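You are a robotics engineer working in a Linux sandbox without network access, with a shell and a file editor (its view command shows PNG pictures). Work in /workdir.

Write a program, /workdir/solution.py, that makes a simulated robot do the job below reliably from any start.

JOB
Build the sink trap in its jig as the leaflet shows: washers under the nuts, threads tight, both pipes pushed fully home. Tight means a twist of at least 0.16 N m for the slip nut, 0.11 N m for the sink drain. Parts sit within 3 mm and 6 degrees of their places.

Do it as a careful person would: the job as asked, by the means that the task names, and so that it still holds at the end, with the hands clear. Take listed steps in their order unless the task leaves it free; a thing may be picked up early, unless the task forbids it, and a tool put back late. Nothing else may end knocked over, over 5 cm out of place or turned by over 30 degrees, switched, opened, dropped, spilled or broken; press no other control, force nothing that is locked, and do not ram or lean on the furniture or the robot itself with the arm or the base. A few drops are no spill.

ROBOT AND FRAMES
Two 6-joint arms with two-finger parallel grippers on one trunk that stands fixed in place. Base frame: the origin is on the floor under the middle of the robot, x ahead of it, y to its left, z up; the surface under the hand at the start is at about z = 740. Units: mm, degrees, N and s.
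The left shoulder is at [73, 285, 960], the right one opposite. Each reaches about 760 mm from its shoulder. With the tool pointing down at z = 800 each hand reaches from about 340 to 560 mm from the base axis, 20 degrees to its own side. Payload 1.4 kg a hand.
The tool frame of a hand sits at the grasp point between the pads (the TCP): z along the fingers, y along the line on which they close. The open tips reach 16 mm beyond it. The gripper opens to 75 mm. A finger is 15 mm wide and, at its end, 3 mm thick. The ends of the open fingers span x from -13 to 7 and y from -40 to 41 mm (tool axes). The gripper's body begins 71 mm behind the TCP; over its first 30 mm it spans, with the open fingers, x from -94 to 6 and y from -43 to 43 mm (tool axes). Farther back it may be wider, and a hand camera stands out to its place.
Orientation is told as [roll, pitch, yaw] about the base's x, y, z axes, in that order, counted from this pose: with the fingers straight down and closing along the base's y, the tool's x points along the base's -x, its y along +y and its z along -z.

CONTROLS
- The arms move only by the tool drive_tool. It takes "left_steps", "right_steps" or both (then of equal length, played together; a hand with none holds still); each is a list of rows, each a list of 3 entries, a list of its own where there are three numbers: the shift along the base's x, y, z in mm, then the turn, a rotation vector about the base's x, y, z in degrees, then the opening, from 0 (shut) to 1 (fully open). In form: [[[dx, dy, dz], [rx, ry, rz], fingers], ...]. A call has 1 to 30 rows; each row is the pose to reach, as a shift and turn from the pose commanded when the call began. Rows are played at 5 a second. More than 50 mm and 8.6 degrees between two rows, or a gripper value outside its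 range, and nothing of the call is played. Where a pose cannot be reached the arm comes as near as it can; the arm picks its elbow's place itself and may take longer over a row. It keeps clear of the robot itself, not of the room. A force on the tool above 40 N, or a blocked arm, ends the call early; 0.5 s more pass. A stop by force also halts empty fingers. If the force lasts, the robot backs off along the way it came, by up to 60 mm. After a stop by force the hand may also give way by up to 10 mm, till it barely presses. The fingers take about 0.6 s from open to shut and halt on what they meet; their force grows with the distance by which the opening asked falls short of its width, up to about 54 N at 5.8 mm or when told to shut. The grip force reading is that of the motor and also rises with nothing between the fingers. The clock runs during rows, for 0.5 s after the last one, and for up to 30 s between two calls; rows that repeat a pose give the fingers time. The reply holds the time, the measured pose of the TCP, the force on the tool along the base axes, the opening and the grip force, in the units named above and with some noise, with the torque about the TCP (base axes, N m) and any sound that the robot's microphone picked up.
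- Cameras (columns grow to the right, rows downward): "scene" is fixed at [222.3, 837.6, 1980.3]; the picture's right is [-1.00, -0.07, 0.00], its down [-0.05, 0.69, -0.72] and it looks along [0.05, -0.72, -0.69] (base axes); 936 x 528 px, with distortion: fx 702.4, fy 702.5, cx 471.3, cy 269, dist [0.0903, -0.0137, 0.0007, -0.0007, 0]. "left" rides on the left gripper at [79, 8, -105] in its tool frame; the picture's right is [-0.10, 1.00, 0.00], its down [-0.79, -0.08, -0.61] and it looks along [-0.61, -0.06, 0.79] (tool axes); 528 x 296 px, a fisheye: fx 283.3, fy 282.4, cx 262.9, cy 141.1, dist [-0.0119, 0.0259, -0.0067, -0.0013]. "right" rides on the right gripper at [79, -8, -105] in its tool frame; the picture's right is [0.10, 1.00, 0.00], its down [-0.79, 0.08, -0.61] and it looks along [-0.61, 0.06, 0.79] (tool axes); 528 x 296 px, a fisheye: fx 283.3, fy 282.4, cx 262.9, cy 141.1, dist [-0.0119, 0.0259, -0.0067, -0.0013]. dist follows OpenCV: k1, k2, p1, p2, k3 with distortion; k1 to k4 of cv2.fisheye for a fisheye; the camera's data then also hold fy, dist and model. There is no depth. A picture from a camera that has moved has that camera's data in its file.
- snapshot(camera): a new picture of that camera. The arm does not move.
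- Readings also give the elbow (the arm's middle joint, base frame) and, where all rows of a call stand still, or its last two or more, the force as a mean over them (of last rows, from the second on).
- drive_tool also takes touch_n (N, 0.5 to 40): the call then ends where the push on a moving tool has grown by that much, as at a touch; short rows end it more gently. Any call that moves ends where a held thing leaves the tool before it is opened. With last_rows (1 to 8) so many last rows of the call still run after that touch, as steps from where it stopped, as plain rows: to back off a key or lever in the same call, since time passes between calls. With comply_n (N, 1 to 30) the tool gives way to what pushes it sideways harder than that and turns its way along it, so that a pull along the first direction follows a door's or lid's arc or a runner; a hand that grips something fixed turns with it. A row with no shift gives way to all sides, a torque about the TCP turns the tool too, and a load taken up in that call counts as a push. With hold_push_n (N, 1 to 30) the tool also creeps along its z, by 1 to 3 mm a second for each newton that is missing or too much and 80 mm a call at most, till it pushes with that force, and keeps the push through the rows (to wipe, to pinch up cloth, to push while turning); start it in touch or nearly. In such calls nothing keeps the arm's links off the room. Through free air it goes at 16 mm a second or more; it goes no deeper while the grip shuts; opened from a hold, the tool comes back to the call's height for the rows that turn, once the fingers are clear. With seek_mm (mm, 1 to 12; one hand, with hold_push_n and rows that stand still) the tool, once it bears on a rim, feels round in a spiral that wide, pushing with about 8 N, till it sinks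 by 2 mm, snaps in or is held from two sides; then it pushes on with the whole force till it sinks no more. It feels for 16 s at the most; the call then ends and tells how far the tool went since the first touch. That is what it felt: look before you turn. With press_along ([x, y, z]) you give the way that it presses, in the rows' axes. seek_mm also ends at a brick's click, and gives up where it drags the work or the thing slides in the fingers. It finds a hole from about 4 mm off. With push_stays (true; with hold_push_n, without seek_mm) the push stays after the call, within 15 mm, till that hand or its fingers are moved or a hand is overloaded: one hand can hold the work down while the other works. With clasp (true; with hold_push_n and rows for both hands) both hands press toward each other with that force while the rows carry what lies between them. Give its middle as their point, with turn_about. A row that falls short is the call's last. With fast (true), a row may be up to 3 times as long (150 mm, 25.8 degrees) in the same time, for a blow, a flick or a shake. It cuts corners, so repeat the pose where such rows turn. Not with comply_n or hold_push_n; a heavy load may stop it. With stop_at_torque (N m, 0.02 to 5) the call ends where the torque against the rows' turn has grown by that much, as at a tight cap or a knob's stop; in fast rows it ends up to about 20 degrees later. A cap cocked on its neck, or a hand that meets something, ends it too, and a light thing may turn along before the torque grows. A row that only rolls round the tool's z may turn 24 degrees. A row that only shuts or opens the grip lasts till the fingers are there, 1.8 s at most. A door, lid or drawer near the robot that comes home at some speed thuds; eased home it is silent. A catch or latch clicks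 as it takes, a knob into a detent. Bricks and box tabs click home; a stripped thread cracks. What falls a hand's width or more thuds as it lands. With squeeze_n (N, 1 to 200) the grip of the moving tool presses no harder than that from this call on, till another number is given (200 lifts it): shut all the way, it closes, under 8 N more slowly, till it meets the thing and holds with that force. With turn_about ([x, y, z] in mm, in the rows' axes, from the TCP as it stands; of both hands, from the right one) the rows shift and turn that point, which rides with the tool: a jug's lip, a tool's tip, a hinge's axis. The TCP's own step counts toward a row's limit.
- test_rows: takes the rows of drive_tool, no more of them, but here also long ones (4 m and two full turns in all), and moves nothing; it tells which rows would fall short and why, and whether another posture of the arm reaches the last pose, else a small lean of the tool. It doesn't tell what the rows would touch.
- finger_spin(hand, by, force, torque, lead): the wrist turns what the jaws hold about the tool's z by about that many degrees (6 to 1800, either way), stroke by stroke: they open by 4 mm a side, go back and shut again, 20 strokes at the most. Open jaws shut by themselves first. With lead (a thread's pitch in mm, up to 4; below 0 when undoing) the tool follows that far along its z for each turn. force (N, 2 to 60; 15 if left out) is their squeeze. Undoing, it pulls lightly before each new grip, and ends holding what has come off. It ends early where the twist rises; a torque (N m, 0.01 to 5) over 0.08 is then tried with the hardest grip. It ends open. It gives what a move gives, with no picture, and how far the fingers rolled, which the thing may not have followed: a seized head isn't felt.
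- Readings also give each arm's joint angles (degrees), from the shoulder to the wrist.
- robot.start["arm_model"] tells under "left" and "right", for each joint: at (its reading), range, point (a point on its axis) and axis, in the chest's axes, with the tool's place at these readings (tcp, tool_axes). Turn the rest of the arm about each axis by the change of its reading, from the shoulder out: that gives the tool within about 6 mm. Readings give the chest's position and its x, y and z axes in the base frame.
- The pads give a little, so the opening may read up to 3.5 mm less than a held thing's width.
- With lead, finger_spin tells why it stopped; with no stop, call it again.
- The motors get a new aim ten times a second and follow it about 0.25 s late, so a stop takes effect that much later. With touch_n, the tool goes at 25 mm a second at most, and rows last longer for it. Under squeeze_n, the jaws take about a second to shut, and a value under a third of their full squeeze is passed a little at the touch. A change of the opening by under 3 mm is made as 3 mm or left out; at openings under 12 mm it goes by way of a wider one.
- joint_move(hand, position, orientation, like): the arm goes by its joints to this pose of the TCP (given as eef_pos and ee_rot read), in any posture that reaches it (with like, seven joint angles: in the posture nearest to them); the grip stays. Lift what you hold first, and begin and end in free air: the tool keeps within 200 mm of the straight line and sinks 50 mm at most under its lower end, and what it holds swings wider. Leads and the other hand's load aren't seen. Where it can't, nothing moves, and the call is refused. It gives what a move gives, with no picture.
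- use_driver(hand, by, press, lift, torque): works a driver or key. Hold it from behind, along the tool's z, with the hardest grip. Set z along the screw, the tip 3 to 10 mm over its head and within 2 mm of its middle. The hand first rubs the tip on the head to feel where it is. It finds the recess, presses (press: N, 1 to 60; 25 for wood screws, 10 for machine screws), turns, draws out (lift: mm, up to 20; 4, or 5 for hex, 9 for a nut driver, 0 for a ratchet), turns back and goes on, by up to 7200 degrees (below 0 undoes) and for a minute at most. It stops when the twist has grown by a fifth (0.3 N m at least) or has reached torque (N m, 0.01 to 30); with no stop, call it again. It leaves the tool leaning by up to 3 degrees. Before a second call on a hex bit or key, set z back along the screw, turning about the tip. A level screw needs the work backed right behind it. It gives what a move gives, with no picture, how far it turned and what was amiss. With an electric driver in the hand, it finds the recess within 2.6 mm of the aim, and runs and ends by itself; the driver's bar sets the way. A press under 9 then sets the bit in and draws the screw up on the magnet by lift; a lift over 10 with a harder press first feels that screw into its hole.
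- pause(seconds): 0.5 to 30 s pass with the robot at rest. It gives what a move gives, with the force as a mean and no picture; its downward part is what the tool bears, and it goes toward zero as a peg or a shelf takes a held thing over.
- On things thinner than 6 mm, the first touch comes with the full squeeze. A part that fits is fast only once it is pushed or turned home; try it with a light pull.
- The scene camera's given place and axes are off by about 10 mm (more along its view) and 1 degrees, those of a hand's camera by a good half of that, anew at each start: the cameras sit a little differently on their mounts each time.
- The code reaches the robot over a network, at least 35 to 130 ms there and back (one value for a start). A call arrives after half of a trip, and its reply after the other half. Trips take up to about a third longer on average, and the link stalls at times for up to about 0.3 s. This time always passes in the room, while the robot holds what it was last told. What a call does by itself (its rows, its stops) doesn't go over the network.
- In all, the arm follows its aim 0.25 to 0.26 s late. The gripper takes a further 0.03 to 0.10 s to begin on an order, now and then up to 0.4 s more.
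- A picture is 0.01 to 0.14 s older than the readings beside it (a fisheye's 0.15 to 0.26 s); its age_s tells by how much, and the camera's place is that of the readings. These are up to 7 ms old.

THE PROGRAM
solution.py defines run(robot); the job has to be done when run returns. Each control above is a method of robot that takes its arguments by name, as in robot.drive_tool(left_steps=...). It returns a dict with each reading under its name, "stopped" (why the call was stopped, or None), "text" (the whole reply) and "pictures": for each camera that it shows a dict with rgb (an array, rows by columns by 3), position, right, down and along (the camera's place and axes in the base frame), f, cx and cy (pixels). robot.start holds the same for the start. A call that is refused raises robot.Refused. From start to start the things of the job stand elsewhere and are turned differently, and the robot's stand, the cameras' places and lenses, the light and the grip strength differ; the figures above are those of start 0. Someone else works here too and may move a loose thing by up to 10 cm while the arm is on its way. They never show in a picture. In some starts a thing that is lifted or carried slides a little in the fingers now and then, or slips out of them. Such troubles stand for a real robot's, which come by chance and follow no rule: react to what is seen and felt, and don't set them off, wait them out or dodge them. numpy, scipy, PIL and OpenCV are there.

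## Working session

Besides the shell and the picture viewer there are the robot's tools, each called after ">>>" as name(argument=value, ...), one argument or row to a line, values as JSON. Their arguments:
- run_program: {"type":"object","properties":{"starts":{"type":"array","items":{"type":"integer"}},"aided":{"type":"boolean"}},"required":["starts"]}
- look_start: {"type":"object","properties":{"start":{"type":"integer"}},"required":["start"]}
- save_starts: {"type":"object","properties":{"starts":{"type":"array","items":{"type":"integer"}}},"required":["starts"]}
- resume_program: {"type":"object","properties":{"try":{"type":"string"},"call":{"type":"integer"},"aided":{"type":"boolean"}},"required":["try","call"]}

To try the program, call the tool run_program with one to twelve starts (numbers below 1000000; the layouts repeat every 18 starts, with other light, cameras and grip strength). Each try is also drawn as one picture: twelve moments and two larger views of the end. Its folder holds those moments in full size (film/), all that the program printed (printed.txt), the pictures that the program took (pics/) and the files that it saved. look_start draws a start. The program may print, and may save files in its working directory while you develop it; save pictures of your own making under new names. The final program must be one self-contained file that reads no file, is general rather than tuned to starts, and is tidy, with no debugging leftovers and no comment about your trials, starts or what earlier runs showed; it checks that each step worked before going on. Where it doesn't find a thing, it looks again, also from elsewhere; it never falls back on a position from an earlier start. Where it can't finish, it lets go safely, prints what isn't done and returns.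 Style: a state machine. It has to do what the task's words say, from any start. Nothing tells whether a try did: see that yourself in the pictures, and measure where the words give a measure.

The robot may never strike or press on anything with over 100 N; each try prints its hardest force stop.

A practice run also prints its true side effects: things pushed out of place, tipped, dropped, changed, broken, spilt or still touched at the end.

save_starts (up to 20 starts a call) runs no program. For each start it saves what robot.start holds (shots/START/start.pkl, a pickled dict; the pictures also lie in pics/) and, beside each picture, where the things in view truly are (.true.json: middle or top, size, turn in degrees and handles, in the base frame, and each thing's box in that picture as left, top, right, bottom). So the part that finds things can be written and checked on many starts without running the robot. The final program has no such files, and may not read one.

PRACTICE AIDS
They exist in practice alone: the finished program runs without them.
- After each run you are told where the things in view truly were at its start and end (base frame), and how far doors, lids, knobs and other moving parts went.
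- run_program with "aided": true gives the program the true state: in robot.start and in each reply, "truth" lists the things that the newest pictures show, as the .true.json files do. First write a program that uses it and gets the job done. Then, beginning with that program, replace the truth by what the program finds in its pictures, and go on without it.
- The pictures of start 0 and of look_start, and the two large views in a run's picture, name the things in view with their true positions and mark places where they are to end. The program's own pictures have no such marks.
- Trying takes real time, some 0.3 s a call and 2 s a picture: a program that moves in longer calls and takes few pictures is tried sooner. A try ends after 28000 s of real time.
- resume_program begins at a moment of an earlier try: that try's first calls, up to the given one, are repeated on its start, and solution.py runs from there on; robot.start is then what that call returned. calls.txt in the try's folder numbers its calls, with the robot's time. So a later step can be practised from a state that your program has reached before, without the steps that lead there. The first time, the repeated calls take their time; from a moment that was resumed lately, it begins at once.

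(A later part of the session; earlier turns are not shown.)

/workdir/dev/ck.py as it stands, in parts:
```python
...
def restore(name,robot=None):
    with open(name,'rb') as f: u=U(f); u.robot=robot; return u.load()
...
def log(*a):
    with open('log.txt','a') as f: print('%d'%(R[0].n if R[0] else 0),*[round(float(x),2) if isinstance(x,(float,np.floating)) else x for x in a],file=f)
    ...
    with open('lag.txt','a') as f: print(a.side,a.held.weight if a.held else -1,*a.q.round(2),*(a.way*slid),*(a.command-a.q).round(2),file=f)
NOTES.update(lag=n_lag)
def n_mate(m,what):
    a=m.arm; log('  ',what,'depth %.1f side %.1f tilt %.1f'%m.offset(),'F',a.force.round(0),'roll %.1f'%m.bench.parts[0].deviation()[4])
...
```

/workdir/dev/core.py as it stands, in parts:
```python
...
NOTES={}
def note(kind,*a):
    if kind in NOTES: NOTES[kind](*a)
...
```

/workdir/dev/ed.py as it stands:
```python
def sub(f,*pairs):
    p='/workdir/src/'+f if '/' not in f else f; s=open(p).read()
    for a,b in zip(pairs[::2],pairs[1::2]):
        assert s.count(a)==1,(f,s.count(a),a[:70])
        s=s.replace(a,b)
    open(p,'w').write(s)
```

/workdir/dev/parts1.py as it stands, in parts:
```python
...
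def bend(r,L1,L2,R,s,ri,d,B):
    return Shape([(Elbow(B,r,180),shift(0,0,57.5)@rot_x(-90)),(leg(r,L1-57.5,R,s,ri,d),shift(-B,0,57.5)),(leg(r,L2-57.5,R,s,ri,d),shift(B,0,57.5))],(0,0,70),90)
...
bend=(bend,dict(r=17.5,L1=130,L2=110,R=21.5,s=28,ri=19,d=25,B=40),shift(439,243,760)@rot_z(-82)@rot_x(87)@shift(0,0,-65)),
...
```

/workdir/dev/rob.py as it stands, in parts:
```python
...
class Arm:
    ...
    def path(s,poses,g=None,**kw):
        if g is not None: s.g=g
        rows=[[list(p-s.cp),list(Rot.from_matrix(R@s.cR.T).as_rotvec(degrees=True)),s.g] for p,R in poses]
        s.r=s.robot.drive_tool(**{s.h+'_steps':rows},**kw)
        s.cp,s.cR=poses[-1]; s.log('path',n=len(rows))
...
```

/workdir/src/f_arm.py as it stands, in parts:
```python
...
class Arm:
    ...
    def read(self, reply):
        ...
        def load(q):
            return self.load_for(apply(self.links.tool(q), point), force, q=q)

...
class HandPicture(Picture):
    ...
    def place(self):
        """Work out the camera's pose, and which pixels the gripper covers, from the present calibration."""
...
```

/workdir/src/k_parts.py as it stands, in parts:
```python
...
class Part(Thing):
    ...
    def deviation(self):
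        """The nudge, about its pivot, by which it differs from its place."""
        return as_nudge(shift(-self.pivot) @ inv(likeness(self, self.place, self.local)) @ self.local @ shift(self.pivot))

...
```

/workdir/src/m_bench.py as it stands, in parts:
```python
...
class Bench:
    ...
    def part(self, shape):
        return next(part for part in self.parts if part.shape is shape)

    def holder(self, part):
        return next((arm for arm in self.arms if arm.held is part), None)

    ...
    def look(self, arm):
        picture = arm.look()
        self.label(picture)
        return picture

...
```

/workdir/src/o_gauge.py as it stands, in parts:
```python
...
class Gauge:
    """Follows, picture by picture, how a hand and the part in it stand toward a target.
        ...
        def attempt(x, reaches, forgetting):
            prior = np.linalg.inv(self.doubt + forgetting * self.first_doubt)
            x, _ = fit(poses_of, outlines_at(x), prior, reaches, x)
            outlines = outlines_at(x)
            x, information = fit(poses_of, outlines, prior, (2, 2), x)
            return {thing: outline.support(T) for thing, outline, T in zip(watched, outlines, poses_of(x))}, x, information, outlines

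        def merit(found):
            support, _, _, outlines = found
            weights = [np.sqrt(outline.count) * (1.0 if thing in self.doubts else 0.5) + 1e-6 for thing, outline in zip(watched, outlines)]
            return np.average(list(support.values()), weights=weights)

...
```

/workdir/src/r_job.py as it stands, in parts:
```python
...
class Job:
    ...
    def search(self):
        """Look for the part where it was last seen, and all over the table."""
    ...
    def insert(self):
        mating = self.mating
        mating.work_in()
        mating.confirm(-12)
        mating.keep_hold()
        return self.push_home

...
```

```bash
cd /workdir/src; cat o_gauge.py; sed -n '985,1040p' ../runs/077_start181/log.txt | grep -v "still there" | cut -c1-230
```

```text
# ---------------------------------------------------------------- watching a hand at work

LOOSE = np.array([4.0, 4.0, 1.0, 1.2, 1.2, 3.0])  # doubts about a pose: shift, then turn
DROPPED = np.array([1.5, 1.5, 2.5, 4.0, 4.0, 1.5])
HANDED = np.array([4.0, 4.0, 4.0, 2.0, 2.0, 2.0])
GRIPPED = np.array([1.5, 0.3, 1.5, 0.7, 3.0, 0.7])
SQUASHED = np.array([0.0, 0.5, 0.0, 2.5, 0.0, 2.5])
SLID = np.array([5.0, 0.5, 5.0, 2.0, 10.0, 2.0])


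class Gauge:
    """Follows, picture by picture, how a hand and the part in it stand toward a target.

    It corrects the arm's joint angles, the pose of the part in the hand, and those of the target and all it sits on.
    """
    DRIFT = np.array([0.2, 0.25, 0.25, 0.5, 0.5, 0.5])

    def __init__(self, bench, arm, target=None, doubt=None, in_hand=GRIPPED):
        self.bench, self.arm, self.target = bench, arm, target
        self.doubts = {arm.held: np.maximum(in_hand, arm.held.is_soft * SQUASHED)} if arm.held else {}
        while isinstance(target, Part):
            self.doubts[target] = doubt if target is self.target and doubt is not None else target.play
            target = target.base if target.fitted else None
        self.first_doubt = np.diag(np.concatenate([self.DRIFT, *self.doubts.values()]) ** 2)
        self.doubt, self.support, self.in_view, self.picture = self.first_doubt, {}, {}, None

    def watched(self):
        standing = [self.bench.jig] + [part for part in self.bench.parts if part.fitted]
        return list(dict.fromkeys((standing if self.target in standing else []) + list(self.doubts)))

    def pose_of(self, thing, nudges):
        """A thing's pose once the nudges are made; a held thing's is in the tool's frame."""
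        T = nudges.get(thing, IDENTITY)
        if thing is self.arm.held:
            return about(np.array(TIP), T) @ self.arm.hold
        if isinstance(thing, Part) and thing.fitted:
            return self.pose_of(thing.base, nudges) @ thing.local @ about(thing.pivot, T)
        return about(thing.middle, T) @ thing.pose

    def sees_trap(self):
        """Whether the last picture bore out as much of the trap as it should have shown, or else of the jig."""
        standing = [thing for thing in self.in_view if isinstance(thing, Part) and thing.fitted] or set(self.in_view) & {self.bench.jig}
        return sum(self.in_view[thing] * (self.support[thing] - 0.45) for thing in standing) >= 0

    def look(self, touched=False):
        """Take a picture and learn from it. Returns the share of each thing's outline that it bears out."""
        arm, watched, bend = self.arm, self.watched(), self.bench.parts[0]
        for thing in self.doubts:
            thing.rein_in()
        picture = self.picture = self.bench.look(arm)
        q = arm.true_joints(picture.q, picture.lead)
        screens = in_camera(picture, self.bench.screens(arm, *watched))

        def nudges_of(x):
            return dict(zip(self.doubts, map(nudge, x[6:].reshape(-1, 6))))

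        def poses_of(x):
            into, nudges = inv(arm.links.tool(q + x[:6]) @ arm.seat), nudges_of(x)
            return [(inv(arm.seat) if thing is arm.held else into) @ self.pose_of(thing, nudges) for thing in watched]

        def outlines_at(x):
            placed = [(thing.shape, T) for thing, T in zip(watched, poses_of(x))]
            return [Outline(picture, *one, screens + [other for other in placed if other is not one]) for one in placed]

        def attempt(x, reaches, forgetting):
            prior = np.linalg.inv(self.doubt + forgetting * self.first_doubt)
            x, _ = fit(poses_of, outlines_at(x), prior, reaches, x)
            outlines = outlines_at(x)
            x, information = fit(poses_of, outlines, prior, (2, 2), x)
            return {thing: outline.support(T) for thing, outline, T in zip(watched, outlines, poses_of(x))}, x, information, outlines

        def merit(found):
            support, _, _, outlines = found
            weights = [np.sqrt(outline.count) * (1.0 if thing in self.doubts else 0.5) + 1e-6 for thing, outline in zip(watched, outlines)]
            return np.average(list(support.values()), weights=weights)

        starts = [np.zeros(len(self.doubt))]
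        if touched and bend.done and bend in self.doubts:
            rolls = np.array([-ROLL, 0, ROLL]) - bend.deviation()[4]
            starts += [roll * np.eye(len(self.doubt))[-2] for roll in rolls if abs(roll) > 1.5]
        best = max((attempt(x, (4, 3), 0.6 if touched else 0.06) for x in starts), key=merit)
        for width in (1.0, 4.0, 2.0):
            weak = [thing for thing in (self.target, arm.held) if thing and best[0][thing] < 0.9 * max(self.support.get(thing, 1.0), 0.8)]
            if weak:
                outlines = [outline if thing in weak else None for thing, outline in zip(watched, outlines_at(best[1]))]
                found = attempt(sought(poses_of, outlines, width * self.first_doubt, best[1], self.bench.chance), (3,), width)
                jump = found[1] - best[1]
                if merit(found) > merit(best) + 0.03 + 0.004 * jump @ np.linalg.solve(self.first_doubt, jump):
                    best = found
        self.support, x, information, outlines = best
        self.in_view = {thing: outline.count for thing, outline in zip(watched, outlines) if outline.count > 20}
        note('gauge', self, picture, outlines, poses_of(x), x)
        self.doubt, arm.drift = np.linalg.inv(information), arm.drift + x[:6]
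        for thing, pose in reversed([(thing, self.pose_of(thing, nudges_of(x))) for thing in self.doubts]):
            if thing is arm.held:
                arm.hold = pose
            else:
                thing.pose = pose
        return self.support
1995 #gauge l jig 0.00/0 bend 0.00/0 washer 0.00/0 washer 0.00/0 nut 0.00/0 nut 0.00/0 tailpiece 0.00/0 arm 0.87/67 flange 0.76/92 gasket 0.00/0 drain 0.68/166 strainer 0.76/125 drift [-0.  0.  0.  0.  0. -0.] strainer [-0.   0.  
1995    look depth -12.1 side 1.6 tilt 1.5 F [-1.  0.  0.] roll -4.0
2001 #gauge l jig 0.00/0 bend 0.00/0 washer 0.00/0 washer 0.00/0 nut 0.00/0 nut 0.00/0 tailpiece 0.00/0 arm 0.81/64 flange 0.80/93 gasket 0.00/0 drain 0.65/164 strainer 0.70/126 drift [ 0.  -0.  -0.  -0.   0.1  0.2] strainer [-0. 
2001    look depth -15.2 side 0.4 tilt 0.1 F [ 1. -1. -0.] roll -4.0
2002    advance 0 depth -10.2 side 0.4 tilt 0.5 F [-1. -1.  0.] roll -4.0
2003    advance 0 depth -7.0 side 2.6 tilt 0.6 F [ 0. -0.  1.] roll -4.0
2004    advance 0 depth -6.9 side 2.8 tilt 0.6 F [0. 0. 1.] roll -4.0
2005    advance 0 depth -6.9 side 2.5 tilt 0.5 F [ 0.  0. -0.] roll -4.0
2006 #gauge l jig 0.00/0 bend 0.00/0 washer 0.00/0 washer 0.00/0 nut 0.00/0 nut 0.00/0 tailpiece 0.00/0 arm 0.93/69 flange 0.79/94 gasket 0.00/0 drain 0.66/175 strainer 0.82/98 drift [-0.1 -0.   0.   0.1  0.1 -0. ] strainer [-0.1 
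2006    look depth -6.9 side 2.5 tilt 0.8 F [ 0.  0. -0.] roll -3.9
2007    advance 0 depth -7.0 side 2.3 tilt 1.0 F [ 1. -0.  1.] roll -3.9
2008    advance 0 depth -6.9 side 2.3 tilt 1.0 F [0. 1. 0.] roll -3.9
2012 #gauge l jig 0.00/0 bend 0.00/0 washer 0.00/0 washer 0.00/0 nut 0.00/0 nut 0.00/0 tailpiece 0.00/0 arm 0.83/64 flange 0.77/90 gasket 0.00/0 drain 0.58/152 strainer 0.24/107 drift [ 0.1  0.1  0.   0.  -0.2  0.1] strainer [ 0.1
2014 #gauge l jig 0.00/0 bend 0.00/0 washer 0.00/0 washer 0.00/0 nut 0.00/0 nut 0.00/0 tailpiece 0.00/0 arm 0.71/56 flange 0.77/86 gasket 0.00/0 drain 0.73/123 strainer 0.16/93 drift [-0.  -0.   0.   0.1  0.1 -0. ] strainer [-0.1 
2014   released 0.16 [ 2.4  3.4  5.3  1.5  0.5 -0. ] strainer 506 26 967 y40 t4
2014 STATE examine strainer t=3382 cpu=378
2016 #gauge l jig 0.00/7 bend 0.00/0 washer 0.00/4 washer 0.00/0 nut 0.73/45 nut 0.00/0 tailpiece 0.55/22 arm 1.00/45 flange 0.82/39 gasket 0.00/0 drain 0.84/158 strainer 0.31/89 drift [ 0.  -0.  -0.1 -0.3 -0.1  0.3] strainer [ 1.
2016 #watched 0 [ 3.5  3.   6.1 -0.6  1.7 -0. ]
2018 #gauge l jig 0.87/90 bend 0.81/16 washer 0.00/5 washer 0.00/2 nut 0.43/51 nut 0.76/55 tailpiece 0.50/22 arm 0.90/50 flange 0.77/48 gasket 0.00/0 drain 0.79/155 strainer 0.22/94 drift [ 0.1 -0.  -0.1 -0.2 -0.   0.2] strainer [
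2018 #watched 0 [2.7 4.  6.7 1.1 2.4 0. ]
2020 #gauge l jig 0.84/122 bend 0.84/19 washer 0.00/6 washer 0.00/0 nut 0.59/95 nut 0.60/15 tailpiece 0.35/17 arm 1.00/20 flange 0.86/36 gasket 0.00/0 drain 0.81/137 strainer 0.24/88 drift [ 0.1 -0.1 -0.   0.1 -0.2 -0. ] strainer 
2020 #watched 0 [ 2.2  2.7  6.3  0.7 -1.2  0. ]
2023 #gauge l jig 0.00/0 bend 0.00/0 washer 0.00/4 washer 0.00/0 nut 0.79/52 nut 0.00/0 tailpiece 0.68/22 arm 0.00/0 flange 0.00/0 gasket 0.00/0 drain 0.81/146 strainer 0.38/95 drift [ 0.  -0.1 -0.1 -0.4 -0.2  0.1] strainer [ 0.7 
2023 #watched 0 [3.1 3.5 5.2 0.6 4.  0. ]
2023 TROUBLE the strainer is not in the trap
2023 STATE recover strainer t=3408 cpu=384
2024 STATE plan strainer t=3410 cpu=384
2024 STATE search strainer t=3410 cpu=384
2084 STOCK board:509,-283,747/0 strai:?
2084 TROUBLE the strainer was not found
2084 STATE recover strainer t=3547 cpu=395
2085 STATE examine strainer t=3554 cpu=395
2088 #gauge r jig 0.93/145 bend 0.88/73 washer 0.00/4 washer 0.00/3 nut 0.71/103 nut 0.72/89 tailpiece 0.59/17 arm 0.97/103 flange 0.49/85 gasket 0.00/0 drain 0.79/143 strainer 0.83/81 drift [ 0.  -0.1 -0.1 -0.1  0.   0.1] straine
2088 #watched 1 [-0.9  0.2 -0.5 -0.  -2.1 -0. ]
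2090 #gauge r jig 0.97/39 bend 0.00/5 washer 0.00/4 washer 0.00/0 nut 0.66/88 nut 0.00/0 tailpiece 0.52/21 arm 0.00/0 flange 0.00/0 gasket 0.00/0 drain 0.92/148 strainer 0.88/75 drift [ 0.1 -0.1 -0.1 -0.1 -0.1 -0.1] strainer [-0. 
2090 #watched 2 [-1.  -0.5 -0.4  0.7 -1.9  0. ]
2090 EXAMINED strainer 0.4 1.1 2.1 bend [ 3.3  1.2  0.4  1.9 -3.5 -0.4] strainer 506 26 967 y40 t4
2090 STATE choose strainer t=3566 cpu=397
2090 STATE inspect strainer t=3566 cpu=397
2092 #gauge r jig 0.91/420 bend 0.88/81 washer 0.00/2 washer 0.00/3 nut 0.79/78 nut 0.82/80 tailpiece 0.53/19 arm 0.74/99 flange 0.24/71 gasket 0.00/0 drain 0.88/101 strainer 0.81/57 drift [ 0.  -0.  -0.   0.1  0.   0.1] arm [ 0. 
2092 #watched 1 [-0.3  0.1  0.4 -0.6  0.2  0.4]
2094 #gauge r jig 0.93/54 bend 0.90/31 washer 0.00/2 washer 0.00/3 nut 0.68/44 nut 0.79/96 tailpiece 0.78/23 arm 0.91/89 flange 0.45/55 gasket 0.00/0 drain 0.86/147 strainer 0.85/84 drift [-0.  -0.   0.   0.   0.1 -0. ] arm [ 0.  
2094 #watched 2 [-0.3  0.1  0.4 -0.6  0.2  0.2]
2094 EXAMINED wall arm -0.4 0.4 0.6 bend [ 4.3  1.4  0.3  2.1 -4.  -0.3] arm 507 -130 887 y-91 t4
2096 #gauge r jig 0.95/449 bend 0.95/129 washer 0.00/0 washer 0.00/0 nut 0.68/47 nut 0.89/85 tailpiece 0.00/0 arm 0.91/120 flange 0.23/106 gasket 0.00/0 drain 0.00/4 strainer 0.00/0 drift [-0.   0.1  0.  -0.   0.  -0.1] bend [ 0.5
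2096 #watched 1 [ 4.6  1.   0.3  1.9 -3.8 -0.4]
2099 #gauge r jig 0.92/447 bend 0.97/121 washer 0.00/1 washer 0.00/0 nut 0.79/76 nut 0.79/42 tailpiece 0.50/16 arm 1.00/24 flange 0.00/0 gasket 0.00/0 drain 0.72/69 strainer 0.62/37 drift [-0.1 -0.   0.2 -0.1 -0.  -0.1] bend [-0.4
2099 #watched 2 [ 4.6  1.   0.2  1.7 -4.2 -0.5]
2099 EXAMINED trap bend -0.0 0.8 4.5 bend [ 4.6  1.   0.2  1.7 -4.2 -0.5] bend 510 -25 817 y-90 t4
2099 STATE stand_upright trap bend t=3587 cpu=399
2099 lean [3.91 1.66]
2099 grasp 365.47 right 61.46 58 0
2103 #gauge r jig 0.00/0 bend 0.00/0 washer 0.00/0 washer 0.00/0 nut 0.00/0 nut 0.00/0 tailpiece 0.50/18 arm 1.00/46 flange 0.95/56 gasket 0.00/0 drain 0.69/156 strainer 0.89/83 drift [ 0.  -0.  -0.1 -0.4  0.   0.2] drain [-0.   0
2106 #gauge r jig 0.00/0 bend 0.00/0 washer 0.00/0 washer 0.00/0 nut 0.00/0 nut 0.00/0 tailpiece 0.59/27 arm 0.91/53 flange 0.97/34 gasket 0.00/0 drain 0.72/155 strainer 0.62/68 drift [-0.1 -0.   0.   0.1 -0.  -0.2] drain [-0. -0.
2108 #gauge r jig 0.00/0 bend 0.00/0 washer 0.00/0 washer 0.00/0 nut 0.00/7 nut 0.00/0 tailpiece 0.63/43 arm 0.87/67 flange 0.92/12 gasket 0.00/0 drain 0.67/174 strainer 0.47/64 drift [ 0.  -0.  -0.1 -0.2 -0.   0.1] drain [-0.  -0
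```

```bash
cd /workdir/dev; Z=170,120,2 python gz.py 077_start181 710 719 775 782 822 831 2>&1 | tail -2; cat gz.py | head -20
```

```text
"""zoom on the joint: gz.py RUN n...; overlays the saved poses"""
from ck import *
d=glob.glob(f'/workdir/runs/{sys.argv[1]}*')[0]; ims=[]
SHP={'jig':JIG,'trap bend':BEND,'slip washer':WASHER,'slip nut':NUT,'tailpiece':TAILPIECE,'wall arm':WALL_ARM,'wall flange':FLANGE,'gasket':GASKET,'sink drain':DRAIN,'strainer':STRAINER}
W,H,K=[int(v) for v in os.environ.get('Z','150,110,3').split(',')]
for n in sys.argv[2:]:
    pic,poses=pickle.load(open(f'{d}/g/{n}.pkl','rb')); placed=[(SHP[k],T) for k,T in poses if k in SHP]
    items=[(Outline(pic,*one,[o for o in placed if o is not one],spacing=5),one[1]) for one in placed] if not os.environ.get('RAW') else []
    uv=pic.project(apply(placed[-1][1],[0,0,float(os.environ.get('AT',0))]))
    im=draw(pic,items,K,box=(uv,W,H))[...,::-1].copy(); cv2.putText(im,n,(5,22),0,.7,(0,255,255),2); ims.append(im)
cv2.imwrite('/workdir/dev/v.png',grid(ims,min(len(ims),2 if len(ims) in (2,4) else 3)))
```

View /workdir/dev/v.png

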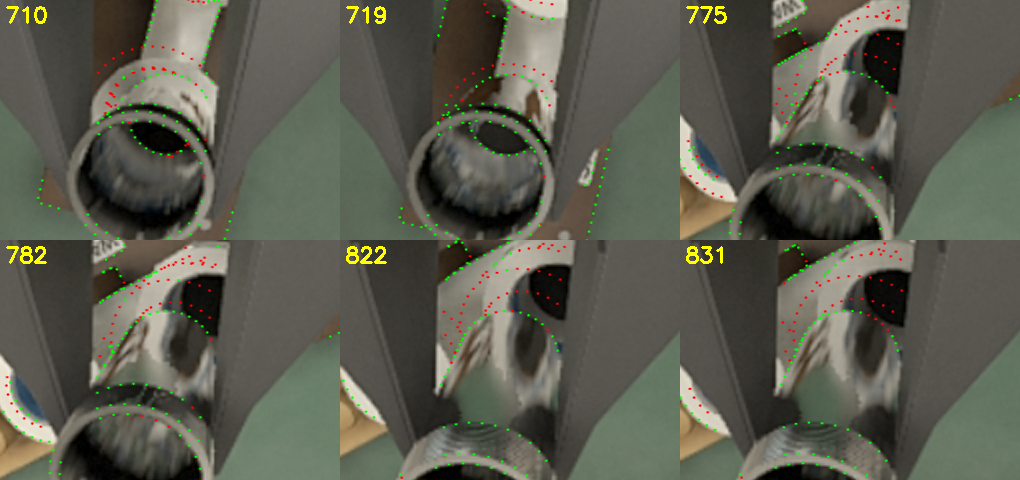

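```bash
cd /workdir/dev; ls ../runs/077_start181/ | grep "ck_7\|ck_8" | tr '\n' ' '; grep -n "ROLL" ../src/k_parts.py | head; cat > t23.py <<'E'
from ck import *
import ck
NOTES['gauge']=lambda *a:None
d='/workdir/runs/077_start181'
for c,ns in (('ck_690_insert',(692,701,710,719)),('ck_768_bring',(773,775,782)),('ck_814_bring',(817,822,831))):
  for touched in (False,True):
    job,_=restore(d+'/%s.pkl'%c); b=job.bench; arm=b.holder(job.part); g=Gauge(b,arm,job.part.base); arm.drift=arm.drift*('insert' in c)
    for n in ns:
        pic,_=pickle.load(open(d+'/g/%d.pkl'%n,'rb')); pic.arm=arm; arm.q=pic.q; arm.command=pic.q+pic.lead; pic.place(); b.look=lambda a:pic
        s=g.look(touched); st=[t for t in g.in_view if isinstance(t,Part) and t.fitted]
        print(c,touched,n,' '.join('%s %.2f/%d'%(t.name.split()[-1],s[t],k) for t,k in g.in_view.items()),'mean %.2f'%(sum(g.in_view[t]*s[t] for t in st)/sum(g.in_view[t] for t in st)),b.parts[0].deviation().round(1))
E
python t23.py; sed -n 436,452p ../runs/077_start181/log.txt | cut -c1-150;  sed -n 401,425p ../runs/077_start181/log.txt | cut -c1-150
```

```text
ck_719_recover.pkl ck_723_bring.pkl ck_723_plan.pkl ck_728_insert.pkl ck_72_take_stock.pkl ck_737_recover.pkl ck_740_handle.pkl ck_740_plan.pkl ck_753_choose.pkl ck_753_handle.pkl ck_753_leave_be.pkl ck_753_plan.pkl ck_768_bring.pkl ck_768_plan.pkl ck_773_insert.pkl ck_782_recover.pkl ck_786_handle.pkl ck_786_plan.pkl ck_799_handle.pkl ck_799_plan.pkl ck_814_bring.pkl ck_814_plan.pkl ck_817_insert.pkl ck_831_recover.pkl ck_835_handle.pkl ck_835_plan.pkl ck_842_handle.pkl ck_842_plan.pkl ck_859_bring.pkl ck_859_plan.pkl ck_864_insert.pkl ck_887_push_home.pkl 10:ROLL = 4.5  # degrees by which the bend can roll in the jig, either way
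77:            limits = np.array([0.4, 0.4, 0.6, 0.7, 0.7, 180] if self.fast else [0.8, 0.8, 0.8, 2.0, ROLL + 0.7, 1.0])
ck_690_insert False 692 jig 0.88/82 bend 0.68/22 nut 0.83/23 nut 0.56/64 tailpiece 0.85/137 mean 0.64 [ 0.2  0.5 -0.  -0.3  4.5 -0.6]
ck_690_insert False 701 jig 0.89/95 nut 0.62/24 nut 0.65/57 tailpiece 0.91/137 mean 0.64 [ 0.   0.7 -0.  -0.1  3.8 -0.9]
ck_690_insert False 710 jig 0.90/58 bend 0.81/36 washer 0.00/24 nut 0.17/63 nut 0.27/51 tailpiece 0.94/129 mean 0.31 [ 0.   0.9 -0.   0.   3.9 -0.9]
ck_690_insert False 719 jig 0.85/96 bend 0.82/22 nut 0.09/23 nut 0.41/59 tailpiece 0.90/132 mean 0.42 [ 0.1  0.9 -0.   0.1  3.8 -0.9]
ck_690_insert True 692 jig 0.88/83 nut 0.85/65 tailpiece 0.85/137 mean 0.85 [ 0.3  0.8  0.  -0.4  2.  -1.2]
ck_690_insert True 701 jig 0.88/94 nut 0.74/23 nut 0.93/57 tailpiece 0.91/137 mean 0.88 [ 0.3  1.   0.1  0.5  1.2 -1.3]
ck_690_insert True 710 jig 0.91/55 bend 0.97/33 nut 0.36/33 nut 0.75/57 tailpiece 0.92/135 mean 0.71 [ 0.   0.7  0.1  1.   0.1 -0.9]
ck_690_insert True 719 jig 0.89/93 nut 0.68/60 tailpiece 0.91/132 mean 0.68 [ 0.1  0.6  0.2  1.  -0.4 -0.9]
ck_768_bring False 773 jig 0.81/129 washer 0.82/33 nut 0.39/72 nut 0.55/93 tailpiece 0.90/152 mean 0.54 [-0.9  1.2 -0.3 -2.6  5.9 -1. ]
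ck_768_bring False 775 jig 0.88/98 bend 0.42/24 nut 0.20/64 nut 0.51/41 tailpiece 0.93/152 mean 0.34 [-1.   0.8 -0.3 -1.9  5.2 -1. ]
ck_768_bring False 782 jig 0.89/97 bend 0.50/34 nut 0.18/61 nut 0.67/46 tailpiece 0.94/150 mean 0.42 [-0.7  0.8 -0.3 -1.9  5.3 -0.9]
ck_768_bring True 773 jig 0.82/114 washer 0.47/36 nut 0.64/59 nut 0.87/85 tailpiece 0.91/151 mean 0.72 [-0.5  0.4 -0.  -1.  -2.1 -0.1]
ck_768_bring True 775 jig 0.91/96 nut 0.81/53 nut 0.77/44 tailpiece 0.93/152 mean 0.79 [-0.4  0.3  0.1 -1.1 -3.1 -0. ]
ck_768_bring True 782 jig 0.92/90 nut 0.76/50 nut 0.76/46 tailpiece 0.93/150 mean 0.76 [-0.2  0.2  0.2 -1.  -3.5  0.1]
ck_814_bring False 817 jig 0.84/88 bend 0.55/22 washer 0.68/34 nut 0.29/68 nut 0.55/92 tailpiece 0.93/176 mean 0.49 [-0.9  1.  -0.3 -2.5  5.9 -0.7]
ck_814_bring False 822 jig 0.89/54 bend 0.62/34 nut 0.15/65 tailpiece 0.94/175 mean 0.31 [-0.8  0.8 -0.3 -2.   5.1 -0.7]
ck_814_bring False 831 jig 0.85/54 bend 0.62/32 nut 0.20/66 nut 0.64/25 tailpiece 0.93/176 mean 0.40 [-0.8  0.8 -0.2 -2.1  4.7 -0.7]
ck_814_bring True 817 jig 0.87/86 washer 0.49/35 nut 0.28/71 nut 0.81/86 tailpiece 0.92/174 mean 0.56 [-0.7  0.7 -0.1 -1.9  0.5 -0.8]
ck_814_bring True 822 jig 0.91/54 bend 0.76/29 nut 0.80/55 tailpiece 0.94/176 mean 0.79 [-0.6  0.4 -0.1 -1.1 -2.7 -0.4]
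ck_814_bring True 831 jig 0.91/54 bend 0.85/26 nut 0.79/57 nut 0.68/25 tailpiece 0.91/176 mean 0.78 [-0.6  0.3  0.  -0.9 -3.2 -0.2]
883    look depth -17.7 side 1.1 tilt 9.5 F [1. 0. 1.] roll -2.0
884 shaken 0
885 #gauge r jig 0.91/22 bend 0.96/23 washer 0.00/7 washer 0.00/0 nut 0.70/70 nut 0.42/12 tailpiece 0.94/105 drift [ 0.2 -0.1 -0.1  0.1 -0.3  0.2] tai
885    look depth 0.3 side 1.6 tilt 3.3 F [-1. -0.  0.] roll -1.3
886 #gauge r jig 0.80/25 bend 1.00/25 washer 0.00/0 washer 0.00/0 nut 0.31/45 nut 1.00/8 tailpiece 0.96/100 drift [-0.1  0.   0.   0.  -0.1 -0.1] tail
886    look depth -0.7 side 2.9 tilt 2.1 F [-1. -0.  0.] roll -2.6
887 STATE push_home tailpiece t=1518 cpu=172
887 grasp 329.73 right 43.23 32 0
895 #gauge r jig 0.00/0 bend 0.00/0 washer 0.00/3 washer 0.00/0 nut 0.80/97 nut 0.00/0 tailpiece 0.80/145 drift [ 0.1  0.1 -0.  -0.3 -0.3  0.1] tailpi
897 #gauge r jig 0.00/0 bend 1.00/8 washer 0.00/2 washer 0.00/0 nut 0.81/130 nut 0.00/0 tailpiece 0.86/157 drift [-0.  -0.  -0.  -0.1  0.  -0. ] tailp
900 #gauge r jig 0.00/5 bend 1.00/16 washer 0.00/1 washer 0.00/0 nut 0.80/148 nut 1.00/15 tailpiece 0.80/159 drift [ 0.  -0.   0.   0.1  0.1  0.3] tai
905 #gauge r jig 0.00/2 bend 1.00/14 washer 0.00/1 washer 0.00/0 nut 0.80/149 nut 0.00/0 tailpiece 0.76/127 drift [-0. -0.  0.  0.  0.  0.] tailpiece 
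906 push 4.0 True [1. 1. 6.] [-0.02 -0.04 -0.03] -0.32 [ 1.6  0.4  1.2  0.4 -0.3  0. ]
907 push 8.0 True [ 1.  1. 11.] [-0.14  0.01  0.  ] -0.32 [ 1.3  3.7  2.5  0.8 -0.7  0.2]
908 #gauge r jig 0.00/0 bend 0.25/8 washer 0.00/2 washer 0.00/0 nut 0.21/140 nut 0.00/0 tailpiece 0.58/141 drift [ 0.   0.1  0.   0.   0.1 -0.2] tailp
909 push 12.0 True [ 2.  0. 13.] [-0.21 -0.15 -0.01] -0.42 [ 0.6 -0.6 -0.3  0.3  0.1 -0.3]
910 push 16.0 False [ 0. -0. 12.] [-0.13 -0.14 -0.03] -0.42 [ 1.8 -2.3 -0.9  0.9  0.5 -1. ]
835 PLAN tailpiece put r z51 t23 j3=118 o22 | pick r z72 t30 j3=127 o22 | place r z72 t65 j3=62 o22
835 STATE handle tailpiece t=1432 cpu=161
838 #gauge r tailpiece 0.89/175 drift [0. 0. 0. 0. 0. 0.] tailpiece [ 0.1 -0.   0.  -0.1  0.  -0.1]
842 STATE plan tailpiece t=1453 cpu=162
842 PLAN tailpiece pick r z72 t30 j3=127 o22 | place r z72 t65 j3=62 o22
842 STATE handle tailpiece t=1453 cpu=164
846   spotted tailpiece 0.39 [ 4.8  4.3  0.9 -0.1 -0.  -0.3]
847 #gauge r tailpiece 0.78/174 drift [ 0.   0.1  0.1  0.3 -0.1  0. ] tailpiece [ 2.8  2.6  0.1 -0.5  0.  -0.2]
850 #gauge r tailpiece 0.87/190 drift [ 0.  0.  0.  0. -0.  0.] tailpiece [ 0.3 -0.5  0.   0.1 -0.   0.2]
853 #gauge r tailpiece 0.93/199 drift [-0.  0.  0.  0. -0. -0.] tailpiece [-0.8  0.7  0.   0.  -0.   0.1]
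856 #gauge r tailpiece 0.94/200 drift [ 0. -0. -0. -0.  0. -0.] tailpiece [ 0.7 -0.2 -0.1  0.1 -0.  -0.1]
856   reached 0.75 [ 1.3 -0.5  0.6  0.3 -0.2 -0.4]
857   closed 31.2 32 52.6
859 #gauge r tailpiece 0.92/130 drift [0. 0. 0. 0. 0. 0.] tailpiece [-0.3 -0.1  0.5  0.4  0.   0.8]
859 STATE plan tailpiece t=1474 cpu=167
859 PLAN tailpiece place r z72 t65 j3=63 o22
859 STATE bring tailpiece t=1474 cpu=167
863 #gauge r jig 0.78/23 bend 0.79/19 washer 0.00/14 washer 0.00/0 nut 0.15/81 nut 0.75/8 tailpiece 0.88/129 drift [ 0.1 -0.   0.1  0.2  0.1 -0. ] tai
863    look depth -45.0 side 4.6 tilt 0.5 F [ 1. -0.  1.] roll 3.9
864 #gauge r jig 0.44/27 bend 0.91/22 washer 0.00/4 washer 0.00/1 nut 0.61/56 nut 0.71/14 tailpiece 0.90/129 drift [-0.3 -0.2 -0.   0.4  0.4  0.2] tai
864    look depth -47.8 side 6.7 tilt 3.3 F [ 1. -0.  1.] roll 0.4
864 STATE insert tailpiece t=1485 cpu=169
873 #gauge r jig 0.73/30 bend 1.00/17 washer 0.00/0 washer 0.00/0 nut 0.53/45 nut 0.41/27 tailpiece 0.93/128 drift [-0.   0.2 -0.   0.2 -0.3 -0.6] tai
873    look depth -42.2 side 1.0 tilt 8.3 F [-0.  0. -0.] roll 0.7
874    advance 0 depth -42.5 side 2.7 tilt 8.4 F [ 3.  1. -0.] roll 0.7
```

```bash
cd /workdir/src; python - <<'E'
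import sys; sys.path.insert(0,'/workdir/dev')
from ed import sub
sub('o_gauge.py','''        starts = [np.zeros(len(self.doubt))]
        if touched and bend.done and bend in self.doubts:
            rolls = np.array([-ROLL, 0, ROLL]) - bend.deviation()[4]
            starts += [roll * np.eye(len(self.doubt))[-2] for roll in rolls if abs(roll) > 1.5]
        best = max((attempt(x, (4, 3), 0.6 if touched else 0.06) for x in starts), key=merit)
''','''        best = attempt(np.zeros(len(self.doubt)), (4, 3), 0.6 if touched else 0.06)
        if bend.done and bend in self.doubts and (touched or merit(best) < 0.8):  # the bend may have rolled
            rolls = np.array([-ROLL, 0, ROLL]) - bend.deviation()[4]
            found = max((attempt(roll * np.eye(len(self.doubt))[-2], (4, 3), 0.6) for roll in rolls if abs(roll) > 1.5), key=merit)
            if merit(found) > merit(best) + (0.0 if touched else 0.05):
                note('rolled', touched, merit(best), merit(found), found[1][-2] - best[1][-2])
                best = found
''')
E
cd ../dev; grep -n "def note" -A4 core.py; python - <<'E'
import sys; sys.path.insert(0,'/workdir/dev')
from ed import sub
sub('/workdir/dev/ck.py',"NOTES.update(lag=n_lag)\n","NOTES.update(lag=n_lag,rolled=lambda t,a,b,r:t or log('  ROLLED',a,b,r))\n")
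E
python t23.py | grep False; cat > t24.py <<'E'
from ck import *
import re
from multiprocessing import Pool
NOTES['gauge']=lambda *a:None
def one(s):
    d='/workdir/runs/077_start%d'%s; out=[]; L=open(d+'/log.txt').read().split('\n'); gs=sorted(int(os.path.basename(f)[:-4]) for f in glob.glob(d+'/g/*.pkl')); n_all=0
    cks=sorted((int(f.split('ck_')[1].split('_')[0]),f) for f in glob.glob(d+'/ck_*.pkl'))
    for c,f in cks:
        if not re.search('bring|insert|set_on|drop_in|slide_on',f): continue
        job,_=restore(f); b=job.bench; arm=b.holder(job.part)
        if arm is None or not b.parts[0].done: continue
        if 'bring' in f: g=Gauge(b,arm,job.part.base); arm.drift=arm.drift*0
        else: g=job.mating.gauge
        end=min([k for k,_ in cks if k>c]+[9999])
        for n in [n for n in gs if c<n<=end][:1 if 'bring' in f else 2]:
            pic,_=pickle.load(open(d+'/g/%d.pkl'%n,'rb')); pic.arm=arm; arm.q=pic.q; arm.command=pic.q+pic.lead; pic.place(); b.look=lambda a:pic
            ev=[]; NOTES['rolled']=lambda t,a,c,r:ev.append((round(a,2),round(c,2),round(r,1))); g.look(False); n_all+=1
            if ev:
                later=[l.split()[0]+':'+l.split()[-1] for l in L if ' look depth' in l and int(l.split()[0])>=n][:6]
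                out.append('%d %s %s %d %s now %.1f; logged %s'%(s,job.part.name,f.split('_',3)[-1][:-4],n,[tuple(map(float,e)) for e in ev],b.parts[0].deviation()[4],' '.join(later)))
    return out,n_all
with Pool(4) as p:
    r=p.map(one,range(180,192))
print(sum(n for _,n in r)); print('\n'.join(l for o,_ in r for l in o))
E
nproc; time python t24.py
```

```text
46:def note(kind,*a):
47-    if kind in NOTES: NOTES[kind](*a)
48-def wrap(angle): return (angle+180.)%360.-180.
ck_690_insert False 692 jig 0.88/82 bend 0.68/22 nut 0.83/23 nut 0.56/64 tailpiece 0.85/137 mean 0.64 [ 0.2  0.5 -0.  -0.3  4.5 -0.6]
ck_690_insert False 701 jig 0.89/95 nut 0.62/24 nut 0.65/57 tailpiece 0.91/137 mean 0.64 [ 0.   0.7 -0.  -0.1  3.8 -0.9]
ck_690_insert False 710 jig 0.86/56 bend 1.00/31 nut 0.69/35 nut 0.58/57 tailpiece 0.92/136 mean 0.72 [-0.3  0.5 -0.   1.   1.9 -0.7]
ck_690_insert False 719 jig 0.86/94 nut 0.56/63 tailpiece 0.89/132 mean 0.56 [-0.4  0.6 -0.   1.   1.5 -0.8]
ck_768_bring False 773 jig 0.82/114 washer 0.47/36 nut 0.64/59 nut 0.87/85 tailpiece 0.91/151 mean 0.72 [-0.5  0.4 -0.  -1.  -2.1 -0.1]
ck_768_bring False 775 jig 0.92/96 nut 0.83/53 nut 0.72/43 tailpiece 0.91/152 mean 0.78 [-0.4  0.4  0.1 -1.1 -2.9 -0.1]
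ck_768_bring False 782 jig 0.91/91 nut 0.74/50 nut 0.84/45 tailpiece 0.93/150 mean 0.79 [-0.3  0.3  0.1 -1.  -3.2 -0. ]
ck_814_bring False 817 jig 0.84/88 bend 0.55/22 washer 0.68/34 nut 0.29/68 nut 0.55/92 tailpiece 0.93/176 mean 0.49 [-0.9  1.  -0.3 -2.5  5.9 -0.7]
ck_814_bring False 822 jig 0.89/54 bend 0.62/34 nut 0.15/65 tailpiece 0.94/175 mean 0.31 [-0.8  0.8 -0.3 -2.   5.1 -0.7]
ck_814_bring False 831 jig 0.85/54 bend 0.62/32 nut 0.20/66 nut 0.64/25 tailpiece 0.93/176 mean 0.40 [-0.8  0.8 -0.2 -2.1  4.7 -0.7]
2
363
181 tailpiece bring 728 [(0.64, 0.75, -5.6)] now -0.0; logged 728:5.6 737:4.6 773:5.9 775:5.2 782:5.3 817:5.9
181 tailpiece insert 737 [(0.68, 0.74, -1.5)] now 3.6; logged 737:4.6 773:5.9 775:5.2 782:5.3 817:5.9 822:5.1
181 tailpiece bring 773 [(0.71, 0.79, -8.0)] now -2.1; logged 773:5.9 775:5.2 782:5.3 817:5.9 822:5.1 831:4.7
181 tailpiece bring 863 [(0.62, 0.71, -5.8)] now -1.4; logged 863:3.9 864:0.4 873:0.7 881:-0.4 883:-2.0 885:-1.3
181 wall flange bring 1515 [(0.69, 0.76, -9.3)] now -4.9; logged 1515:4.2 1518:4.2 1522:4.2 1529:-0.2 1532:-4.4 1535:-4.4
182 wall flange bring 988 [(0.54, 0.65, 8.4)] now 4.6; logged 988:-7.2 989:4.4 993:4.7 997:4.5 1005:4.7 1011:4.5
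184 wall flange bring 999 [(0.68, 0.8, 1.6)] now -2.6; logged 999:-3.0 1002:-2.7 1006:-2.5 1011:-2.8 1017:-3.3 1022:-3.4
185 wall flange bring 1533 [(0.6, 0.75, 1.4)] now 2.0; logged 1533:2.0 1537:1.4 1546:1.8 1551:1.7 1559:2.0 1570:2.1
186 wall flange bring 959 [(0.56, 0.82, 2.2)] now 3.6; logged 959:4.5 962:4.6 967:4.5 975:4.6 989:3.3 997:3.4
188 tailpiece insert 678 [(0.7, 0.75, -2.1)] now 2.6; logged 678:4.7 684:4.2 687:2.8 689:-1.4 691:-2.4 692:-3.5
188 wall flange bring 913 [(0.55, 0.78, 3.5)] now 4.5; logged 913:3.6 918:3.3 921:3.4 926:3.0 936:3.0 945:3.1
189 wall flange bring 1066 [(0.66, 0.71, -0.8)] now 1.1; logged 1066:1.1 1068:1.0 1072:1.3 1077:1.7 1083:0.9 1090:0.9
191 wall flange bring 1226 [(0.66, 0.81, 2.8)] now 4.0; logged 1226:1.2 1227:4.0 1231:4.1 1233:4.1 1238:3.5 1250:3.5
real	2m6.489s
user	4m3.117s
sys	0m3.924s
```

```bash
cd /workdir/dev; sed -i 's/(touched or merit(best) < 0.8)/(touched or merit(best) < 0.85)/; s/(0.0 if touched else 0.05)/(0.0 if touched else 0.02)/' ../src/o_gauge.py; python t23.py | grep False | cut -c1-30,90-200;  python t24.py | python -c "
import sys,re
for l in sys.stdin:
    m=re.search(r'\((0\.\d+), (0\.\d+),',l)
    if not m or float(m[2])-float(m[1])<0.051 or float(m[1])>=0.8: print(l,end='')
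"
```

```text
ck_690_insert False 692 jig 0.37 mean 0.64 [ 0.2  0.5 -0.  -0.3  4.5 -0.6]
ck_690_insert False 701 jig 0.[-0.   0.8 -0.   0.5  3.3 -0.8]
ck_690_insert False 710 jig 0.36 mean 0.72 [-0.4  0.6 -0.   1.1  1.9 -0.7]
ck_690_insert False 719 jig 0.0.   1.1  1.5 -0.7]
ck_768_bring False 773 jig 0.8/151 mean 0.72 [-0.5  0.4 -0.  -1.  -2.1 -0.1]
ck_768_bring False 775 jig 0.9-0.4  0.4  0.1 -1.1 -2.9 -0.1]
ck_768_bring False 782 jig 0.9-0.3  0.3  0.1 -1.  -3.2 -0. ]
ck_814_bring False 817 jig 0.8174 mean 0.56 [-0.7  0.7 -0.1 -1.9  0.5 -0.8]
ck_814_bring False 822 jig 0.9[-0.6  0.4 -0.1 -1.1 -2.7 -0.4]
ck_814_bring False 831 jig 0.96 mean 0.72 [-0.6  0.3 -0.  -1.  -3.  -0.3]
363
181 slip washer bring 234 [(0.82, 0.85, 0.6)] now -0.5; logged 234:-1.1 242:-1.1 246:-0.9 249:-0.7 283:-1.3 288:-1.4
181 tailpiece insert 701 [(0.78, 0.82, -0.4)] now 3.5; logged 701:4.0 710:4.0 719:4.0 728:5.6 737:4.6 773:5.9
181 tailpiece insert 775 [(0.64, 0.68, -0.4)] now 4.8; logged 775:5.2 782:5.3 817:5.9 822:5.1 831:4.7 863:3.9
181 tailpiece bring 817 [(0.7, 0.75, -5.5)] now 0.5; logged 817:5.9 822:5.1 831:4.7 863:3.9 864:0.4 873:0.7
181 wall arm bring 991 [(0.81, 0.85, 0.0)] now -2.7; logged 991:-2.7 994:-2.8 998:-2.9 1003:-3.0 1005:4.2 1007:4.8
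181 wall flange bring 1137 [(0.66, 0.7, -8.5)] now -3.3; logged 1137:5.0 1142:5.4 1151:5.5 1154:6.0 1158:5.2 1162:5.1
183 slip washer bring 232 [(0.8, 0.84, -0.5)] now -1.6; logged 232:-1.5 241:-1.5 250:-1.4 255:-1.5 262:-1.4 266:-1.4
183 slip nut bring 381 [(0.83, 0.88, -0.6)] now -1.4; logged 381:-1.3 387:-1.2 392:-1.2 398:-1.8 400:-3.8 405:-2.4
183 strainer bring 1233 [(0.5, 0.54, 1.6)] now -4.2; logged 1233:-4.2 1240:-4.2 1247:-4.2 1251:-4.0 1259:-3.7 1268:-3.9
184 slip washer drop_in 229 [(0.83, 0.86, 0.2)] now 0.7; logged 229:0.5 233:0.3 236:0.3 245:0.4 248:0.1 276:0.3
185 tailpiece insert 1320 [(0.54, 0.58, -0.2)] now 2.4; logged 1320:2.4 1328:1.9 1334:1.8 1338:2.3 1340:-4.4 1342:-5.3
185 wall flange slide_on 1537 [(0.71, 0.74, -1.8)] now 0.1; logged 1537:1.4 1546:1.8 1551:1.7 1559:2.0 1570:2.1 1581:2.4
185 wall flange slide_on 1546 [(0.72, 0.76, 2.7)] now 2.5; logged 1546:1.8 1551:1.7 1559:2.0 1570:2.1 1581:2.4 1582:2.4
186 tailpiece insert 709 [(0.83, 0.88, -0.5)] now 3.9; logged 709:3.9 711:0.3 713:-2.3 714:-4.5 802:-2.9 810:-2.8
187 slip washer bring 273 [(0.84, 0.86, 0.4)] now -0.8; logged 273:-0.7 282:-0.8 288:-1.0 293:-1.2 330:-1.1 335:-1.3
187 tailpiece bring 722 [(0.75, 0.8, -1.1)] now 3.3; logged 722:3.8 724:4.0 729:4.0 735:3.9 737:-0.7 739:-2.4
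187 wall flange bring 1044 [(0.66, 0.7, 2.1)] now 1.8; logged 1044:1.8 1050:1.3 1057:1.4 1062:1.2 1072:-0.1 1080:-0.3
188 tailpiece insert 678 [(0.7, 0.75, -2.1)] now 2.6; logged 678:4.7 684:4.2 687:2.8 689:-1.4 691:-2.4 692:-3.5
189 tailpiece insert 815 [(0.65, 0.68, -2.2)] now 0.0; logged 815:2.2 821:2.1 823:-0.0 825:-4.6 826:-5.0 934:-2.3
189 wall arm bring 934 [(0.73, 0.78, -0.0)] now -2.3; logged 934:-2.3 937:-2.5 940:-2.4 950:-2.0 952:-2.2 954:-0.2
189 wall arm insert 940 [(0.82, 0.85, 0.4)] now -2.0; logged 940:-2.4 950:-2.0 952:-2.2 954:-0.2 955:1.1 1066:1.1
189 wall flange bring 1066 [(0.66, 0.71, -0.8)] now 1.1; logged 1066:1.1 1068:1.0 1072:1.3 1077:1.7 1083:0.9 1090:0.9
190 tailpiece insert 821 [(0.74, 0.76, -0.3)] now 3.5; logged 821:3.9 830:3.9 833:4.0 835:-2.0 837:-3.6 839:-4.3
190 wall flange slide_on 1197 [(0.61, 0.63, -1.8)] now 1.1; logged 1197:1.1 1200:-1.9 1203:-4.6
191 slip washer drop_in 534 [(0.74, 0.77, -0.4)] now -0.7; logged 534:-0.3 541:-0.2 545:-0.3 576:-0.2 581:-0.2 590:-0.4
```

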